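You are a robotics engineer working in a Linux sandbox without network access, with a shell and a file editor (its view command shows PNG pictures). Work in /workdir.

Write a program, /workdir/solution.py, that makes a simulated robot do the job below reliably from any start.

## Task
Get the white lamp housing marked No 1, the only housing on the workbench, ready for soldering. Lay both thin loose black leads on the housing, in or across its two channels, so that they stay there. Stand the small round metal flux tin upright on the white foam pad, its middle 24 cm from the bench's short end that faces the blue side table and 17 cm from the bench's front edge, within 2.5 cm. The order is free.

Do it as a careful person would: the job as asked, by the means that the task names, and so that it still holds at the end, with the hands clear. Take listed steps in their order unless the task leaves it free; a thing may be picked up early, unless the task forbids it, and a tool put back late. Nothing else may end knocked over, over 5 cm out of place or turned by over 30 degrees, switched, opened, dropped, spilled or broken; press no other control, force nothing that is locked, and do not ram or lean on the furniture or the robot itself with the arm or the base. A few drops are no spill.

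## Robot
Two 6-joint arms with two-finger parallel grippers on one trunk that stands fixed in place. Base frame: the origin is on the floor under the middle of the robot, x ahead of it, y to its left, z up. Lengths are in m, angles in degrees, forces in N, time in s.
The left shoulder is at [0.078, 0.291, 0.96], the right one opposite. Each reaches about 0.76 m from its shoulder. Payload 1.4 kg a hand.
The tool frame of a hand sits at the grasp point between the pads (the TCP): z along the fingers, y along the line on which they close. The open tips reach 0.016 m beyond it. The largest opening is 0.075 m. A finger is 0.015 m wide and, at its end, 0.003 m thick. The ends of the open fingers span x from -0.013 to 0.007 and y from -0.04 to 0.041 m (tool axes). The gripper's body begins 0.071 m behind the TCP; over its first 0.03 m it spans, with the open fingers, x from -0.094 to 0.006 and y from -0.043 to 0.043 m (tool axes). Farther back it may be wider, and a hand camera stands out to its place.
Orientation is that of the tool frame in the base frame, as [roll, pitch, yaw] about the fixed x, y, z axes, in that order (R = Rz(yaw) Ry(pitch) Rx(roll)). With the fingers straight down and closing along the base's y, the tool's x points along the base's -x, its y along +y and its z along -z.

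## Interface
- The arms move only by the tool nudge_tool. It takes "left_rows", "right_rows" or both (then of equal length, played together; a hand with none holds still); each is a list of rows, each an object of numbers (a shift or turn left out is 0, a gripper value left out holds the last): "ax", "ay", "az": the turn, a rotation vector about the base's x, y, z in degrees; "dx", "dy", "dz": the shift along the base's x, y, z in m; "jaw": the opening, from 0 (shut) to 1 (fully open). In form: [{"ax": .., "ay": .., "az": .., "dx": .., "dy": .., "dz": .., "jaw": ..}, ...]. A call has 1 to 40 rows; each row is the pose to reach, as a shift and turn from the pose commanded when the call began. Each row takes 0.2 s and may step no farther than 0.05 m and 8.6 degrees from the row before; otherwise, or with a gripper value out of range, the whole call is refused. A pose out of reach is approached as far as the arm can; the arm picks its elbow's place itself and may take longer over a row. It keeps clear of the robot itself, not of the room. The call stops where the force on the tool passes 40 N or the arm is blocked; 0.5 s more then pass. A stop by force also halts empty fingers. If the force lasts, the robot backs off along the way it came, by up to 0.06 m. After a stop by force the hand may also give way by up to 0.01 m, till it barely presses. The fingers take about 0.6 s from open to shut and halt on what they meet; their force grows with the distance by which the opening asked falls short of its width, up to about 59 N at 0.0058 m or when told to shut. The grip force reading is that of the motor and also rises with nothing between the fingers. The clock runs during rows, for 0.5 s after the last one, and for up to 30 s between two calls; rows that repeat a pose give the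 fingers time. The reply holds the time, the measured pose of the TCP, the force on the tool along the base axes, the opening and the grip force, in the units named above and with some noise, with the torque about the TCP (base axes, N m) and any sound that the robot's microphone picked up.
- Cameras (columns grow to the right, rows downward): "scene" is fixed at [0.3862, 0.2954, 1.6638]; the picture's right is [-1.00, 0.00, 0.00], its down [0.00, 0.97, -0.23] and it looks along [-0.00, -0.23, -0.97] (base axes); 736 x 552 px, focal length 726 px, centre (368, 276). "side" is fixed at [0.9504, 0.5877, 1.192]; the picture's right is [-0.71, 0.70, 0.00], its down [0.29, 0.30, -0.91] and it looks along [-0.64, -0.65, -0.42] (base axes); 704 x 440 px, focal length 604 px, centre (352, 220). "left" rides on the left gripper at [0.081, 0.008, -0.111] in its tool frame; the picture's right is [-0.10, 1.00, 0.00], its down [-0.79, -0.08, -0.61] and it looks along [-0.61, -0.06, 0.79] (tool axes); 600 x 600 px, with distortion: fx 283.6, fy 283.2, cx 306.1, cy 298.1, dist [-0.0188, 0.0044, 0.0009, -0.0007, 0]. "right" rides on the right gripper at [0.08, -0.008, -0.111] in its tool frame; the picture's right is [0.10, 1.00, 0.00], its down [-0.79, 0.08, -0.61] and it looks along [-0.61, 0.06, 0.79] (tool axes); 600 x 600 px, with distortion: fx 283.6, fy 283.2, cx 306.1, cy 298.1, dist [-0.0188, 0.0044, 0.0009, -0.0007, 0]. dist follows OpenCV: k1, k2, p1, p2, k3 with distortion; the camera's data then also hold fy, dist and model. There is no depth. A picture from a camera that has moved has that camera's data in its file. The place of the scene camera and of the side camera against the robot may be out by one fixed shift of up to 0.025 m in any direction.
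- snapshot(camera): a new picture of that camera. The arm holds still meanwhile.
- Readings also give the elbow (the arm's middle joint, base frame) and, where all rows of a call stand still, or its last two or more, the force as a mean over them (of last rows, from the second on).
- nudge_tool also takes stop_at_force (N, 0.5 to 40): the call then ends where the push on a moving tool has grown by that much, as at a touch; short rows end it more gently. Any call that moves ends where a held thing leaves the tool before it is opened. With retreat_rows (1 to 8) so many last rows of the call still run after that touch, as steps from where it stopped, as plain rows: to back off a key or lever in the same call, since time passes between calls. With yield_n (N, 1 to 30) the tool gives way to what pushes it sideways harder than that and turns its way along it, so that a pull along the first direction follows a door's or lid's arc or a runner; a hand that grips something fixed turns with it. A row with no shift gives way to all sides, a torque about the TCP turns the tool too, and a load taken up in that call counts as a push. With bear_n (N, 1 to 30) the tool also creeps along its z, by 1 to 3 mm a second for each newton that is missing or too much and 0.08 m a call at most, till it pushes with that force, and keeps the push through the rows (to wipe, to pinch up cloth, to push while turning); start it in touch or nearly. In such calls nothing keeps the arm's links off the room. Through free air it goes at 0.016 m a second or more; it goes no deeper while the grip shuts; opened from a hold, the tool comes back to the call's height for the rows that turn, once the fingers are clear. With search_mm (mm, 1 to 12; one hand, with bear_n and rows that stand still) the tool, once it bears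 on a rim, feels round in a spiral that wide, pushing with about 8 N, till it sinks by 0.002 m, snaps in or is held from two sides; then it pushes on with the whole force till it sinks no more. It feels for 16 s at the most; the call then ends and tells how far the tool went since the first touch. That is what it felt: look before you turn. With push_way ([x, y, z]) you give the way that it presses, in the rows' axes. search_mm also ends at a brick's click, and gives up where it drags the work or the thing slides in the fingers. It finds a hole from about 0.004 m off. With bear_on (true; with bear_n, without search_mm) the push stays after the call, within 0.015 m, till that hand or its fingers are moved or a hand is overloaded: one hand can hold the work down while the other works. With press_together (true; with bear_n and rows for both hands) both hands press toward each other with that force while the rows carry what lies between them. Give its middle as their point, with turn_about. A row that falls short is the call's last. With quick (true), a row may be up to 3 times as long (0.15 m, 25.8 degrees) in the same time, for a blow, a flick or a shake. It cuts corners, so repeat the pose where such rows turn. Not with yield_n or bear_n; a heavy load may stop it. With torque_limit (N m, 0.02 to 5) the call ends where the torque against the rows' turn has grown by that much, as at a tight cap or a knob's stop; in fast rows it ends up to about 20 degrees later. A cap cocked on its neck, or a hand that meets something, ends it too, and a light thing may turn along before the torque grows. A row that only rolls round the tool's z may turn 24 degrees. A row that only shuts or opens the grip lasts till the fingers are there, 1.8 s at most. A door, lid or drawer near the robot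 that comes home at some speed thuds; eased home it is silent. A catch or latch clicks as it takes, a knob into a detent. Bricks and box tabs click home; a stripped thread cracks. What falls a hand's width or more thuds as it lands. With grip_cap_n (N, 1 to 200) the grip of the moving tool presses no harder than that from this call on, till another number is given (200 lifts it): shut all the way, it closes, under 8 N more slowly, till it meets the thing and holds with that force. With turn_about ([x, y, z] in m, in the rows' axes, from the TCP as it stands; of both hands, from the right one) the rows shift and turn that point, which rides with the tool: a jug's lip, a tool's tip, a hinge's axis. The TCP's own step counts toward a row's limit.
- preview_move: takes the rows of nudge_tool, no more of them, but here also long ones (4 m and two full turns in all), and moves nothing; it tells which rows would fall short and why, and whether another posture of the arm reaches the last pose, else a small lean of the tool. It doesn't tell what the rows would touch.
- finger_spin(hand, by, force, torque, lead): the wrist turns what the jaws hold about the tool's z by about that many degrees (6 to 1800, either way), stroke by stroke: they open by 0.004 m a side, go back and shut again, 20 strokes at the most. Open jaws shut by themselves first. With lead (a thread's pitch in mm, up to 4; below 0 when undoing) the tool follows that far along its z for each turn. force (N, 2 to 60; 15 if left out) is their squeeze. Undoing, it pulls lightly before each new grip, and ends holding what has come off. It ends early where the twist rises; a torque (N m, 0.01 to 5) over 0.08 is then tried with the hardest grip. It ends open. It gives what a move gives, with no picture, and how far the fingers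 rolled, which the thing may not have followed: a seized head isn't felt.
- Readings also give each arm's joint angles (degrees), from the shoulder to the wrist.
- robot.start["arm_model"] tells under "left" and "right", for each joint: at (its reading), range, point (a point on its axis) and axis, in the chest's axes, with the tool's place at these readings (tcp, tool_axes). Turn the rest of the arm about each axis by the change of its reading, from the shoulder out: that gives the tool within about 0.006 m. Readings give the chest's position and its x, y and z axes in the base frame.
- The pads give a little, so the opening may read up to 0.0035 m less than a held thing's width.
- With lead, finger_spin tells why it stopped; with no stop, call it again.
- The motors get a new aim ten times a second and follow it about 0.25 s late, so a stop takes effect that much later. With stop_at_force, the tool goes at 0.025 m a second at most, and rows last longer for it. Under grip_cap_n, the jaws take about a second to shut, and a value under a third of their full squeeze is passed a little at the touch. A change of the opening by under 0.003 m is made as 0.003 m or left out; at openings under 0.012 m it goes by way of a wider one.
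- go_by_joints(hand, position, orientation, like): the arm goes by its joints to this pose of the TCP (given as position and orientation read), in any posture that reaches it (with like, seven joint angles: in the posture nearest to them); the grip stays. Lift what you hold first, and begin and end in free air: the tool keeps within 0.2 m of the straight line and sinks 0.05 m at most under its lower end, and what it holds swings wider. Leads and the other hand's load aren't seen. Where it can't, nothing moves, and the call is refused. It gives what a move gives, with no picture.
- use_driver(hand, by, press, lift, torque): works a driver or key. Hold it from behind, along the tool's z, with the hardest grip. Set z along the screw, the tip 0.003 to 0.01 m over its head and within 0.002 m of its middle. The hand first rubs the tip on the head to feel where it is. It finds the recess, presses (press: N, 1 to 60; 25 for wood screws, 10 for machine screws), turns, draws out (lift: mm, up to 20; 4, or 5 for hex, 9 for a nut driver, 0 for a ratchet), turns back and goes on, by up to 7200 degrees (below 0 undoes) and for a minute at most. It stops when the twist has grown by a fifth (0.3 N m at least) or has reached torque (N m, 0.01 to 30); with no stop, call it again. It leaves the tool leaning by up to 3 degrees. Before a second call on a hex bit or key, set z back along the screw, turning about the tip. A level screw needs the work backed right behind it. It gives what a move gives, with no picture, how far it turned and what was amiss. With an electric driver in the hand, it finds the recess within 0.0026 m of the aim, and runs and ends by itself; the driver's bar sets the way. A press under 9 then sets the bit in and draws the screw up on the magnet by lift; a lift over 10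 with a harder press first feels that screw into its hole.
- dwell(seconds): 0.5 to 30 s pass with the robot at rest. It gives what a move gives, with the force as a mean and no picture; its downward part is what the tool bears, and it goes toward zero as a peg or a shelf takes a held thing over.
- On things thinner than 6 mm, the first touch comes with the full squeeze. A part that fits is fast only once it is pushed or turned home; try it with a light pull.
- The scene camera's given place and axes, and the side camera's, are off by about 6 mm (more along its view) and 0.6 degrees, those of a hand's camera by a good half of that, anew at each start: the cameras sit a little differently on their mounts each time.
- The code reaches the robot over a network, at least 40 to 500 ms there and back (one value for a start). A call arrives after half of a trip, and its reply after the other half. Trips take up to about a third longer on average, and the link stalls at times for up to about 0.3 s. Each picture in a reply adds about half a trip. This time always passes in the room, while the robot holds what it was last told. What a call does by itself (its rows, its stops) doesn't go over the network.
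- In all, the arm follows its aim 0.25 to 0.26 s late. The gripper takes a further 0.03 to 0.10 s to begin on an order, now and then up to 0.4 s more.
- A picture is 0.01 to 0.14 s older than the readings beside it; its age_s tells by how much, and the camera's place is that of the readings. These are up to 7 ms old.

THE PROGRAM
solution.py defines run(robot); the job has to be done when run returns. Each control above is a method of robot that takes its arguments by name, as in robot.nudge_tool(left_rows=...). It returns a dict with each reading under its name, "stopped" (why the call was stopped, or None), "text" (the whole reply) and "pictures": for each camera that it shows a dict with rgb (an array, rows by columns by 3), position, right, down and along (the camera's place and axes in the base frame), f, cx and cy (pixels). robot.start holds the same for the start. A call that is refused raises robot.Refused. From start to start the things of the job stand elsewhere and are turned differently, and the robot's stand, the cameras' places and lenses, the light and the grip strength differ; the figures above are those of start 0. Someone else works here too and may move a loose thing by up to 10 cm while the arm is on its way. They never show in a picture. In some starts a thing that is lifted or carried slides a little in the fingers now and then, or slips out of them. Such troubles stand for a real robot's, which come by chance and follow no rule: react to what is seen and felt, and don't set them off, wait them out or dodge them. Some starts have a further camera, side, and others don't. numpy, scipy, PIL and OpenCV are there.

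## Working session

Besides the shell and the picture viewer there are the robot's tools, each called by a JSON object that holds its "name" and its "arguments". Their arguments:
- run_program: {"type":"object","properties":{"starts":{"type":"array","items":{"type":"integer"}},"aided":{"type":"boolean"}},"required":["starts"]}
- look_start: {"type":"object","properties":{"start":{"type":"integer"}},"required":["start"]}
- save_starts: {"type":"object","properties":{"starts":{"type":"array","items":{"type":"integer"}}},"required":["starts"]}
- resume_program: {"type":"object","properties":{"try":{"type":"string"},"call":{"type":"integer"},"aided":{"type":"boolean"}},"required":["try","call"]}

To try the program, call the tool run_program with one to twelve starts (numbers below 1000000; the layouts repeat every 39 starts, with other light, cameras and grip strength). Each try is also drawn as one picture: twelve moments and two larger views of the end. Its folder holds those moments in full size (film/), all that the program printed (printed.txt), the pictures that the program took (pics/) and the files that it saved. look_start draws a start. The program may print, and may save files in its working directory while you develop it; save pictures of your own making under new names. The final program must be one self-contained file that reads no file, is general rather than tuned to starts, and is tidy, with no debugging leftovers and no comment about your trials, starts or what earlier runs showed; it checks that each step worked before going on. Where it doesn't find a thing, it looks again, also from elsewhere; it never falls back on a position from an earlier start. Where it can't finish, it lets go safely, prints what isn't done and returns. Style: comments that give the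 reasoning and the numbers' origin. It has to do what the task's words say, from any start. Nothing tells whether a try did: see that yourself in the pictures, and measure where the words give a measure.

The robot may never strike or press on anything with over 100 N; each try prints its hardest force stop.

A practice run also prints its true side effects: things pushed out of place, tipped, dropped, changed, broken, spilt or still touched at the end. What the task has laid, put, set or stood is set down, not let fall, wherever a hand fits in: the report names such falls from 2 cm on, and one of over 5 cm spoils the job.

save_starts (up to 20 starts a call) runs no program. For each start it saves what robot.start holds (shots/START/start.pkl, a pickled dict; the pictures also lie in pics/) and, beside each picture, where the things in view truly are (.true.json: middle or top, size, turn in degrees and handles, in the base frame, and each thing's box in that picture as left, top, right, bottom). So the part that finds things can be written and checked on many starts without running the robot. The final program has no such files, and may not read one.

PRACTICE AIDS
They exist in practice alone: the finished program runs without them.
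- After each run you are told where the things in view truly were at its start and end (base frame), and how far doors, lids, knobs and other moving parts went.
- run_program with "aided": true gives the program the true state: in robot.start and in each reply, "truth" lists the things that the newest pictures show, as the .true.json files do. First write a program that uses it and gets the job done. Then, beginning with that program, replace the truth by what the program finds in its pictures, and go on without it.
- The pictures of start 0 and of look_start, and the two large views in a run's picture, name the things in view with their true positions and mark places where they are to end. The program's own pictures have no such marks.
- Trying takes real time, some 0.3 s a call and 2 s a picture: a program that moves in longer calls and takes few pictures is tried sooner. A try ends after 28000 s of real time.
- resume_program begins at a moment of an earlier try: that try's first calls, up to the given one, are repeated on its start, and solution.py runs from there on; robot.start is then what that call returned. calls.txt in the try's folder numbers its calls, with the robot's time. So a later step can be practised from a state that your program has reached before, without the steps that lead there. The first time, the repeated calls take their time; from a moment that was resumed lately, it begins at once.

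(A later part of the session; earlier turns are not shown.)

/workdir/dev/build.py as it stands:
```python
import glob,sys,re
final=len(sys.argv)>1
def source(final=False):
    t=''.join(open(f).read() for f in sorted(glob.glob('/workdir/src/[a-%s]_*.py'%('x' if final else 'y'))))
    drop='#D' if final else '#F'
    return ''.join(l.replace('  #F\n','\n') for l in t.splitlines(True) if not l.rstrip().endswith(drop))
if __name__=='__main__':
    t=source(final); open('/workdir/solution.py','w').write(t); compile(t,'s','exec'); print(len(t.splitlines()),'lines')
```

```bash
cd /workdir; cat src/g_job.py src/y_debug.py
```

```text
GOAL_FROM_END, GOAL_FROM_FRONT = 0.24, 0.17
GOAL_SLACK = 0.013


class Survey:
    """What is where on the bench, gathered from one view or more."""

    def __init__(self, bench=None):
        self.bench = bench
        self.view = self.housing = self.stand = self.tin = None
        self.cable, self.loose, self.laid = np.zeros((0, 3)), [], []

    def missing(self):
        found = {"the bench's corner": self.bench, "the housing": self.housing, "the iron's stand": self.stand,
                 "the tin": self.tin, "a lead": True if len(self.loose + self.laid) >= 2 else None}
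        return [name for name, thing in found.items() if thing is None]

    def read(self, view, before=None):
        """Look in this view for whatever is still missing."""
        if self.housing is not None and not self.align(view):
            return
        self.view, self.bench = self.view or view, self.bench or find_bench(view)
        if self.housing is None:
            pose = find_housing(view)
            if pose is not None:
                self.housing = np.r_[raised(view, pose[:3], HOUSING_Z), pose[3:]]
        if self.stand is None and self.bench:
            self.stand = find_stand(view, self.bench)
        if not len(self.cable):
            cable = find_cable(view)
            self.cable = raised(view, cable, np.where(self.on_plate(cable, 0.02), PLATE_Z + 0.006, LEAD_Z))
        if self.tin is None:
            self.tin = find_tin(view, WORK_AREA, self.rim_height)
        if self.bench and self.housing is not None and len(self.loose + self.laid) < 2:
            self.read_leads(view, before)

    def align(self, view):
        """Move a further view's camera so that it shows the housing where the first view did."""
        pose = sight_housing(view, self.housing)
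        if pose is not None:
            level = Rotation.from_euler("xy", pose[4:], degrees=True).as_matrix()
            view.position, view.axes = self.housing[:3] + (view.position - pose[:3]) @ level, view.axes @ level
        return pose is not None

    def read_leads(self, view, before):
        chart = Chart(view, LAID_Z, [self.housing[:2] - 0.13, self.housing[:2] + 0.13])
        band = within(self.housing, np.array([GASKET[0] - 0.005, 0.09]), chart.xy)
        lines = find_leads(chart, dark_lines(chart) * band, dark_lines(chart, 0.25) * band,
                           self.housing[3] + np.arange(35, 146, 5), 0.6)
        upper, lower = [line for line in lines if within(self.housing, FLANGE, line.mean(0), -0.012)], []
        chart = Chart(view, LEAD_Z)
        floor = at_height(chart.xy, LEAD_Z)
        if before and before.housing is not None and np.allclose(view.position, before.view.position):
            fresh = new_lines(chart, Chart(before.view, LEAD_Z)) * on_bench(self.bench, chart.xy, -0.06)
            then, now = (within(pose, FLANGE, raised(view, floor, HOUSING_Z), 0.004) for pose in (before.housing, self.housing))
            if (then != now).sum() > 250:
                fresh = np.where(then | now, fresh.clip(max=0.3), fresh)
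            D('  moved', (then != now).sum())  #D
            lower += find_leads(chart, fresh, fresh, cover=0.6)
        solid = sum(view.outline(np.vstack([points for _, points in parts]))
                    for parts in (self.housing_parts(), self.stand_parts()[:-1]) if parts)
        clear = (cv2.dilate(lookup(solid, view.project(floor)), chart.disc(0.004)) == 0) & on_bench(self.bench, chart.xy, 0.012)
        tone = chart.tone(chart.matt)
        clear &= cv2.blur(tone[..., 0] - tone[..., 2], (25, 25)) < 0.42
        clear &= np.linalg.norm(chart.xy - self.goal(), axis=-1) < 0.32
        lower += find_leads(chart, dark_lines(chart) * clear, dark_lines(chart, 0.25) * clear)
        leads = []
        for line in upper + sorted(lower, key=len, reverse=True):
            seen = view.project(line)
            if all(np.percentile(cKDTree(view.project(other)).query(seen)[0], 40) > 3 for other in leads):
                leads.append(self.drape(view, line))
        laid = [line for line in leads if self.spans(line)]
        self.laid = max(self.laid, laid[:2], key=len)
        loose = max(self.loose, [line for line in leads if not self.spans(line)], key=len)
        self.loose = loose[:3] if len(self.laid) < 2 else []

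    def drape(self, view, line):
        """A traced line at its true heights: on the pad, the plate or the housing, or sloping down from that."""
        top = raised(view, line, LAID_Z)
        over = within(self.housing, FLANGE, top)
        height = LEAD_Z + (PLATE_Z - PAD_Z) * self.on_plate(raised(view, line, PLATE_Z))
        if over.any():
            height = np.maximum(height, LAID_Z - 0.5 * cKDTree(top[over]).query(top)[0])
        return raised(view, line, height)

    def spans(self, line):
        """Whether a lead lies across both channels, with its weight well on the housing."""
        across = (line - self.housing[:3]) @ heading(self.housing[3] + 90)
        middle = line[np.abs(across).argmin()]
        short, long = sorted((-across.min(), across.max()))
        return short > 0.025 and long - short < 0.07 and within(self.housing, FLANGE, middle, -0.014)

    def on_plate(self, xy, margin=0.0):
        return np.zeros(xy.shape[:-1], bool) if self.stand is None else within(self.stand, PLATE, xy, margin)

    def rim_height(self, xy):
        return (PLATE_Z if self.on_plate(xy) else PAD_Z) + TIN_HEIGHT

    def goal(self):
        corner, inward, along = self.bench
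        return corner + GOAL_FROM_FRONT * inward + GOAL_FROM_END * along

    def tin_stands(self):
        return bool(self.bench) and self.tin is not None and np.linalg.norm(self.tin[:2] - self.goal()) < GOAL_SLACK

    def housing_parts(self):
        body = box(np.r_[-FLANGE, BENCH_Z - HOUSING_Z], np.r_[FLANGE, 0.0], 0.006)
        return [] if self.housing is None else [(0.0, placed(body, self.housing[None])[0])]

    def stand_parts(self):
        parts = [(0.0, box(np.r_[-PLATE, BENCH_Z], np.r_[PLATE, PLATE_Z], 0.006))]
        parts += [(radius, polyline(rod)) for radius, rod in STAND_RODS]
        return [] if self.stand is None else [(radius, placed(points, self.stand[None])[0]) for radius, points in parts]

    def obstacles(self, but=None):
        parts = [(0.003, self.cable)] + self.housing_parts() + self.stand_parts()
        if self.tin is not None and self.tin is not but:
            parts.append((0.0, tin_points(self.tin)))
        return Obstacles(parts + [(0.004, line) for line in self.loose + self.laid if line is not but])

    def spots(self):
        """Places on the pad round the tin's goal, at the height of its rim, the nearest first."""
        steps = np.arange(-0.15, 0.151, 0.03)
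        grid = options(steps, steps, [0.0]).T
        spots = at_height(self.goal(), PAD_Z + TIN_HEIGHT) + grid[np.argsort(np.linalg.norm(grid, axis=1))]
        return spots[on_bench(self.bench, spots, 0.08)]


def travel(hand, goal, obstacles, jaw=None, in_lane=False):
    """Go to a posture by the joints' direct way, lifted over whatever is under it."""
    chain, points = hand.chain, hand_points(max(hand.opening, jaw or 0))
    margin, pace = (0.035, 0.035) if hand.load is None else (0.018, 0.018)
    if hand.load is not None:
        points = np.vstack([points, hand.load])
    path = np.vstack([hand.q, chain.sweep(hand.q, goal, pace)])
    tips, Rs = chain.forward(path)
    if in_lane:
        tips = obstacles.lane(hand.load, tips, Rs, chain.points[0])
    heights = np.linspace(tips[0, 2], tips[-1, 2], len(tips))
    for level in np.arange(0.95, heights.min() - 0.01, -0.01):
        low = np.flatnonzero(heights < level + 0.01)
        if len(low):
            heights[low[obstacles.gap(points, at_height(tips[low], level), Rs[low]) < margin]] = level + 0.01
    heights = ndimage.maximum_filter1d(np.r_[tips[0, 2], heights[1:]], 3)
    over = chain.solve(at_height(tips, heights), Rs, path)[0]
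    up, down = (chain.line(path[k], chain.forward(over[k][None])[0][0], None, pace) for k in (0, -1))
    D(' travel', hand.name, 'to', tips[-1], 'heights', heights[::3].round(2))  #D
    hand.follow(np.vstack([up[:-1], over, down[-2::-1], goal]), jaw)


def go(hand, tip, R, obstacles, **manner):
    travel(hand, hand.chain.solve(tip, R)[0][0], obstacles, **manner)


def pinch(hand, what, load, R):
    hand.grip(0.0)
    D('  gripped', hand.opening)  #D
    if not HELD[0] < hand.opening < HELD[1]:
        raise Setback(f"the fingers didn't close on {what}")
    hand.load, hand.grasp = load, R


def release(hand, opening):
    hand.ease()
    hand.load = None
    hand.grip(opening)
    hand.move(hand.tip + 0.045 * UP, pace=0.012)


class Job:
    def __init__(self, robot):
        self.robot = robot
        self.hands = Hand(robot, "left"), Hand(robot, "right")
        self.shift = np.zeros(3)
        self.seen, self.first = Survey(), None

    def park(self):
        for hand in self.hands:
            if not hand.parked():
                travel(hand, hand.rest, self.seen.obstacles())

    def fixed_view(self, camera):
        return View(self.robot.snapshot(camera=camera)["pictures"][camera], self.shift)

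    def views(self):
        """The bench as the scene camera sees it, and then from elsewhere for as long as more is asked for."""
        self.park()
        if not D.blind:  #D
         yield self.fixed_view("scene")  #D
        yield self.fixed_view("scene")  #F
        if "side" in self.robot.start["pictures"]:
            yield self.fixed_view("side")
        for hand, y in zip(self.hands, (0.17, -0.08)):
            for lean in (0.0, 25.0):
                go(hand, np.array([0.42, y, 0.96]), attitude(0.0, lean), self.seen.obstacles(), jaw=0.01)
                yield hand.view()
            self.park()
        if not D.blind:  #D
         yield self.fixed_view("scene")  #D
        yield self.fixed_view("scene")  #F

    def survey(self):
        seen = Survey(self.seen.bench)
        for view in self.views():
            seen.read(view, self.first)
            D('survey missing', seen.missing()) if seen.missing() else 0  #D
            if not seen.missing():
                break
        self.seen, self.first = seen, self.first or seen
        self.park()
        D('survey housing', seen.housing, 'tin', seen.tin, 'goal', seen.bench and seen.goal(), 'loose', [l.mean(0) for l in seen.loose], 'laid', [l.mean(0) for l in seen.laid])  #D

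    def housing_offset(self, hand):
        """How far from its surveyed place a hand above the housing finds it, or None."""
        pose = sight_housing(hand.view(), self.seen.housing)
        if pose is None:
            return None
        level = Rotation.from_euler("xy", pose[4:], degrees=True).as_matrix()
        return hand.tip + (pose[:3] - hand.tip) @ level - self.seen.housing[:3]

    def calibrate(self):
        shots = [(View(self.robot.start["pictures"][hand.name]), hand.tip, hand.R) for hand in self.hands]
        self.park()
        for hand, shot in zip(self.hands, shots):
            hand.calibrate([shot, (hand.view(), hand.tip, hand.R)])
            D('mount', hand.name, hand.mount)  #D
        hand = self.hands[0]
        for _ in range(3):
            pose = find_housing(self.fixed_view("scene"))
            if pose is None:
                continue
            self.shift[2] += HOUSING_Z - pose[2]
            self.seen.housing = np.r_[pose[:2], HOUSING_Z, pose[3:]]
            reach = pose[:2] - hand.chain.points[0, :2]
            R = attitude(bearing(reach) + 20, np.interp(np.linalg.norm(reach), [0.43, 0.60], [15, 40]))
            go(hand, at_height(pose, HOUSING_Z + 0.09), R, self.seen.obstacles(), jaw=0.01)
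            offset = self.housing_offset(hand)
            self.park()
            again = find_housing(self.fixed_view("scene"))
            if offset is not None and again is not None and np.linalg.norm((again - pose)[:2]) < 0.008:
                self.shift[:2] += offset[:2]
                hand.correct(0.7 * offset[2] * UP)
                D('shift', self.shift, 'seen', offset + self.seen.housing[:3])  #D
                return

    def choose_lead(self):
        def doubt(line):
            failures = sum(cKDTree(line).query(tip)[0] < 0.012 for hand in self.hands for tip, _ in hand.tried)
            return 0.025 * failures - np.linalg.norm(line[-1] - line[0])

        plans = filter(None, (lead_plan(self.hands, line, self.seen) for line in sorted(self.seen.loose, key=doubt)))
        best = min(itertools.islice(plans, 2 - len(self.seen.laid)), key=lambda plan: plan[0], default=None)
        if best is None:
            raise Setback("no hand can get at a lead")
        D('lead plan', best[0], best[1].name, best[3], D.yl(best[4]), best[5])  #D
        return best[1:]

    def pick_lead(self, hand, line, tip, R, opening, end):
        obstacles, surveyed = self.seen.obstacles(line), (line, tip)
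        go(hand, tip + 0.065 * UP, R, obstacles, jaw=opening)
        top = placed(box(np.r_[-FLANGE, -0.002], np.r_[FLANGE, 0.0], 0.1), self.seen.housing[None])[0]
        for aside, lengthwise, height in ((0.04, 0.03, 0.024), (0.012, 0.01, 0.013)):
            view = hand.view()
            if line[:, 2].max() < HOUSING_Z:
                view.hidden += view.outline(top)
            shift = track_lead(view, line, tip + (LEAD_Z - PAD_Z) * UP, aside, lengthwise)
            D.draw(view, 'trk')  #D
            if shift is not None:
                tip, line, top = tip + shift, line + shift, top + shift
            elif aside > 0.02:
                raise Setback("the lead isn't where it was")
            hand.move(tip + height * UP, R, pace=0.012)
        hand.touch_down(tip[2] - 0.02)
        pinch(hand, "a lead", held_lead(R, end), R)
        way = way_out(hand, *surveyed, R, self.seen.cable, obstacles)
        hand.move(hand.tip + 0.014 * UP, pace=0.01)
        if way.any():
            hand.move(hand.tip + way, pace=0.008)
        hand.move(at_height(hand.tip, max(hand.tip[2], HOUSING_Z + 0.04)))
        view = hand.view()
        found = held_end(view, hand.tip, end)
        D.draw(view, 'end')  #D
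        D('  held end', 0 if found is None else np.linalg.norm(found - hand.tip), found is not None, 'planned', np.linalg.norm(end))  #D
        if found is not None:
            end = found - hand.tip
            hand.load = held_lead(R, end)
        if not 0.025 < np.linalg.norm(end) < 0.09:
            raise Setback("the lead is held too near its end")

    def lay_lead(self):
        hand, line, tip, R, opening, end = self.choose_lead()
        hand.tried.append((tip, R))
        self.pick_lead(hand, line, tip, R, opening, end)
        obstacles = self.seen.obstacles(line)
        cost, tip, R = lead_place(hand, R, hand.load, self.seen.housing, self.seen.laid, obstacles)
        D('place plan', cost, tip, D.yl(R))  #D
        if cost > 5 + 1.5 * len(hand.tried):
            raise Setback("the lead can't be laid well as it is held")
        D.drop(hand, 'lead', tip + 0.04 * UP, R, obstacles)  #D
        go(hand, tip + 0.04 * UP, R, obstacles)
        offset = self.housing_offset(hand)
        D('  offset', offset)  #D
        if offset is None or np.linalg.norm(offset) > 0.025:
            raise Setback("the housing isn't where it was")
        hand.move(tip + offset + 0.015 * UP, R, pace=0.012)
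        if not hand.touch_down(tip[2] + offset[2] - 0.02):
            raise Setback("the lead didn't come to rest on the housing")
        release(hand, 0.016)
        hand.tried.pop()

    def choose_pinch(self, obstacles):
        """Straight to the goal if a hand can; otherwise to a free spot on the way, for the other hand."""
        rim, goal = self.seen.tin, at_height(self.seen.goal(), PAD_Z + TIN_HEIGHT)
        spots = self.seen.spots()
        room = obstacles.tree.query(at_height(spots, PAD_Z + 0.01))[0] - TIN_RADIUS
        nearer = np.linalg.norm(spots - goal, axis=1) < np.linalg.norm(rim - goal) - 0.04
        for choices in ([goal], spots[nearer & (room > 0.025)]):
            best = min(((*tin_plan(hand, rim, choices, obstacles), hand) for hand in self.hands), key=lambda plan: plan[0])
            if np.isfinite(best[0]):
                D('tin plan', best[0], best[5].name, best[1], D.yl(best[2]), best[3], D.yl(best[4]))  #D
                return best[1:]
        raise Setback("no hand can get at the tin")

    def move_tin(self):
        rim = self.seen.tin
        obstacles = self.seen.obstacles(rim)
        side, R, spot, turned, hand = self.choose_pinch(obstacles)
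        back, tip = -np.cross(R[:, 1], UP), wall_point(rim, R, side)
        hand.tried.append((tip, R))
        go(hand, tip + 0.115 * UP + 0.02 * back, R, obstacles, jaw=PINCH_OPENING)
        pose = None
        for spread, standoff in ((0.012, 0.06 * UP + 0.01 * back), (0.005, 0.024 * UP), (0.003, 0.0)):
            view = hand.view()
            if pose is None:
                pose, value = sight_tin(view, rim)
            elif (eye := seen_from(view, pose))[2] > 0.1 * np.linalg.norm(eye):
                pose, value = fit_tin(view, pose, [spread] * 3 + [0, 3, 3])
            D('  tin fit', pose, value)  #D
            if value < 0.55 or np.linalg.norm(pose[:3] - rim) > 4 * spread:
                raise Setback("the tin isn't where it was")
            rim, tip = pose[:3], placed(wall_point(np.zeros(3), R, side)[None], pose[None])[0, 0]
            hand.move(tip + standoff, R, pace=0.01)
        D('  at depth', hand.tip - tip)  #D
        D.peek(hand)  #D
        obstacles.shift = rim - self.seen.tin
        end = wall_point(spot + obstacles.shift, turned, side)
        pinch(hand, "the tin's wall", (tin_points(rim) - tip) @ R, R)
        hand.move(hand.tip + 0.018 * UP, pace=0.008)
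        hand.move(hand.tip + 0.014 * UP + 0.018 * back, pace=0.008)
        D.peek(hand)  #D
        D.drop(hand, 'tin', end + 0.025 * UP, turned, obstacles)  #D
        go(hand, end + 0.025 * UP, turned, obstacles, in_lane=True)
        if not hand.touch_down(end[2] - 0.025):
            raise Setback("the tin didn't come to rest on the pad")
        release(hand, PINCH_OPENING)
        hand.tried.pop()

    def withdraw(self, hand):
        """Set down what the hand holds at its safe place, let go and come up."""
        if hand.load is not None:
            obstacles = self.seen.obstacles()
            place = refuge(hand, self.seen.spots(), obstacles)
            if place:
                with contextlib.suppress(Setback):
                    go(hand, place[0] + 0.025 * UP, place[1], obstacles)
            with contextlib.suppress(Setback):
                hand.touch_down(PAD_Z - 0.02)
        if not hand.parked():
            hand.load = None
            for _ in range(2):
                with contextlib.suppress(Setback):
                    return release(hand, max(hand.opening, PINCH_OPENING))

    def attempt(self, step):
        try:
            step()
            return True
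        except Setback as why:
            print("Setback:", why)
            D('SETBACK', why)  #D
            for hand in self.hands:
                self.withdraw(hand)
            return False

    def work(self):
        self.attempt(self.calibrate)
        tries = {self.lay_lead: 9, self.move_tin: 7, None: 3}
        while True:
            surveyed, seen = self.attempt(self.survey), self.seen
            if not surveyed:
                step = None
            elif seen.loose and tries[self.lay_lead]:
                step = self.lay_lead
            elif seen.stand is not None and seen.tin is not None and not seen.tin_stands() and tries[self.move_tin]:
                step = self.move_tin
            else:
                break
            if not tries[step]:
                break
            tries[step] -= 1
            if step:
                self.attempt(step)
        self.attempt(self.park)
        self.report()

    def report(self):
        seen = self.seen
        undone = [f"{name} wasn't found" for name in seen.missing()]
        if len(seen.laid) < 2:
            undone.append(f"{len(seen.laid)} of the 2 leads are seen on the housing")
        if not seen.tin_stands():
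            undone.append("the tin isn't seen at its place on the pad")
        print("Not done: " + "; ".join(undone) if undone else "Done: both leads lie on the housing and the tin stands at its place.")


def run(robot):
    robot = D.begin(robot)  #D
    Job(robot).work()


class Debug:
    f=None; peeks=True; blind=False
    def __call__(s,*a):
        def fm(x):
            if isinstance(x,(float,np.floating)): return f'{x:.4g}'
            if isinstance(x,np.ndarray): return '['+' '.join(f'{v:.4f}'.rstrip('0') for v in x.ravel())+']'
            if isinstance(x,list): return '('+', '.join(map(fm,x))+')'
            return str(x)
        if s.f: print(*map(fm,a),file=s.f,flush=True)
    def yl(s,R): return int(round(bearing(-R[:,0]+R[:,2]))),int(round(np.degrees(np.arccos(-R[2,2]))))
    def moved(s,hand,aim,r): s(f'      #{s.n} t{r["time_s"]:.0f}',hand.name[0],hand.tip,'aim',(aim-hand.tip).round(3),'F',np.round(r[hand.name+'_force']),'op',hand.opening,r['stopped'] or '')
    line=None; drops={}
    def draw(s,view,tag):
        if not s.f or s.line is None: return
        im=np.uint8(255*(view.rgb/255)**0.7*(1-0.3*view.hidden.clip(0,1)[...,None]))
        for p in view.project(s.line[::2]): cv2.circle(im,tuple(np.int32(p.round())),1,(0,255,0),-1)
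        cv2.imwrite(f'o_{s.n:03d}_{tag}.jpg',im[:420,:,::-1]); s.line=None
    def drop(s,hand,kind,tip,R,obstacles):
        if not s.drops.get(kind): return
        lo,hi=s.drops[kind].pop(0)
        if hi==0: return
        share=np.random.default_rng(int(abs(hand.tip[0])*1e7)).uniform(lo,hi)
        rec=[]; hand.follow=lambda path,jaw=None: rec.append(path); go(hand,tip,R,obstacles,in_lane=kind=='tin'); del hand.follow
        hand.follow(rec[0][:max(1,int(share*len(rec[0])))])
        s('FORCED DROP',kind,share,hand.tip); hand.load=None; hand.grip(0.025); raise Setback('forced drop %s %.2f'%(kind,share))
    def level(s,hand,t,r,obstacles):
        pts=np.vstack([hand_points(hand.opening),hand.load]); zs=np.arange(0.80,0.95,0.01)
        g=obstacles.gap(pts,at_height(np.tile(t,(len(zs),1)),zs),np.tile(r,(len(zs),1,1)))
        bad=np.flatnonzero(g<0.018); return zs[min(bad[-1]+1,len(zs)-1)] if len(bad) else zs[0]
    def peek(s,hand):
        if s.peeks: hand.robot.snapshot(camera=hand.name)
    def begin(s,robot):
        import pickle
        s.f=open('log.txt','w'); s.n=0; rec=open('calls.pkl','wb')
        def slim(r): return {**r,'pictures':{c:{k:v for k,v in p.items() if k!='rgb'} for c,p in r['pictures'].items()}}
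        pickle.dump(('start',{},slim(robot.start)),rec); seen={}
        class Proxy:
            start=robot.start; Refused=robot.Refused
            def __getattr__(p,name):
                def call(**kw):
                    s.n+=1; r=getattr(robot,name)(**kw); pickle.dump((name,kw,slim(r)),rec); rec.flush()
                    if name=='snapshot': s(f'    pic #{s.n}',kw['camera'])
                    return r
                return call
        return Proxy()
D=Debug()
```

```bash
cd /workdir; python3 dev/build.py; tail -2 solution.py; cat dev/brief.py dev/lg.sh dev/ends.py dev/resurvey.py
```

```text
1349 lines
        return Proxy()
D=Debug()
import sys,glob,re,os
import numpy as np
for d in sorted(glob.glob(f'/workdir/runs/{sys.argv[1]}_*')):
    L=open(d+'/log.txt').read().splitlines()
    miss=np.array([[float(x) for x in re.findall(r'-?\d+',l.replace('.',' '))] for l in L if l.startswith('       miss')])
    out=[os.path.basename(d)[4:],f'miss rms {np.sqrt((miss[:,:3]**2).mean(0)).round(1)} max {np.abs(miss[:,:3]).max():.0f} elbow {miss[:,3].min():.0f}']
    out+=['T'+' '.join(l.split()[3:7]) for l in L if l.startswith('tin plan')]
    out+=['\n    trk',' '.join('%.0f/%.0f(%.2f)'%(1000*float(l.split()[1]),1000*float(l.split()[2]),float(l.split()[-1])) for l in L if l.startswith('  track'))]
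    out+=['tin',' '.join(l.split()[-1][1:4] for l in L if l.startswith('  tin fit')),'grip',' '.join('%.1f'%(1000*float(l.split()[-1])) for l in L if l.startswith('  gripped'))]
    out+=['end',' '.join('%.0f%s/%.0f'%(1000*float(l.split()[2]),'' if 'True' in l else '?',1000*float(l.split()[-1])) for l in L if l.startswith('  held end'))]
    out+=['\n    '+l[:110] for l in L if l.startswith(('SETBACK','survey missing'))]
    print(*out)
#!/bin/bash
# brief log
grep -v -E "lead candidate|strength|^  stand|^  bench|^    pic|^  housing" /workdir/runs/$1/log.txt | cut -c1-${2:-150}
# usage: ends.py RUNGLOB : last scene picture of each try, redrawn from above, first cable in magenta
from replay import *
ims=[];lab=[]
for d in sorted(sum([glob.glob('/workdir/runs/'+g) for g in sys.argv[1].split(',')],[])):
    run=d.split('/')[-1]
    if os.path.exists(d+'/calls.pkl'):
        gs=[g for n,cam,g,h,l in shots(run) if cam=='scene']; a,b=S.View(gs[0]()),S.View(gs[-1]())
    else:
        fs=sorted(glob.glob(d+'/pics/*_scene.png'))
        def pic(f): 
            j=json.load(open(f[:-4]+'.json')); j=j.get('camera',j); return S.View({**j,'rgb':np.array(Image.open(f).convert('RGB'))})
        a,b=pic(fs[1]),pic(fs[-1])
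    H=S.find_housing(b); area=[H[:2]+[-0.09,-0.16],H[:2]+[0.25,0.34]]
    ch=S.Chart(b,0.79,area,0.001); im=g8(ch.rgb,0.7).copy()
    for p in S.raised(a,S.find_cable(a)[::5],0.79): cv2.circle(im,tuple(np.int32((p[:2]-ch.low)[::-1]/0.001)),0,(255,0,255),-1)
    ims.append(Image.fromarray(im[::-1,::-1])); lab.append(run[9:])
mont(ims,4,'/workdir/view/a.png',w=450,labels=lab)
# usage: resurvey.py RUNGLOB [draw indices] : redo the surveys of recorded runs
from replay import *
ims=[]
for d in sorted(sum([glob.glob('/workdir/runs/'+g) for g in sys.argv[1].split(',')],[])):
    run=d.split('/')[-1]
    L=open(d+'/log.txt').read().splitlines(); sh=vec([l for l in L if l.startswith('shift')][0])
    gs=[g for n,cam,g,h,l in shots(run) if cam=='scene'][2:]
    first=None; bench=None; out=[]
    for k,g in enumerate(gs):
        v=S.View(g(),sh); s=S.Survey(bench); t0=time.time(); s.read(v,first); first=first or s; bench=s.bench
        out.append(f'{len(s.laid)}+{len(s.loose)}'+''.join('(%.0f,z%.0f)'%(1000*np.linalg.norm(l[-1]-l[0]),1000*(l[:,2].max()-.766)) for l in s.loose)+('' if s.tin is not None else ' NOTIN'))
        if len(sys.argv)>2 and (sys.argv[2]=='all' or str(k) in sys.argv[2].split(',')):
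            im=cv2.resize(g8(v.rgb,0.7),None,fx=2,fy=2,interpolation=cv2.INTER_CUBIC)
            for ls,c in ((s.laid,(0,255,0)),(s.loose,(255,0,0))):
                for l in ls:
                    for p in v.project(l[::3]): cv2.circle(im,tuple(np.int32(2*p+0.5)),1,c,-1)
            c=np.int32(2*v.project(s.housing[:3]+[0.04,0.06,0])); im=np.pad(im,((250,250),(250,250),(0,0)))
            cv2.putText(im,f'{run[9:]}:{k}',(c[0]+10,c[1]+25),0,0.7,(255,255,0),2)
            ims.append(Image.fromarray(im[c[1]:c[1]+500,c[0]:c[0]+500]))
    print(run,*out,'%.1fs'%(time.time()-t0),flush=True)
if ims: mont(ims,min(4,len(ims)),'/workdir/view/a.png',w=400)
```

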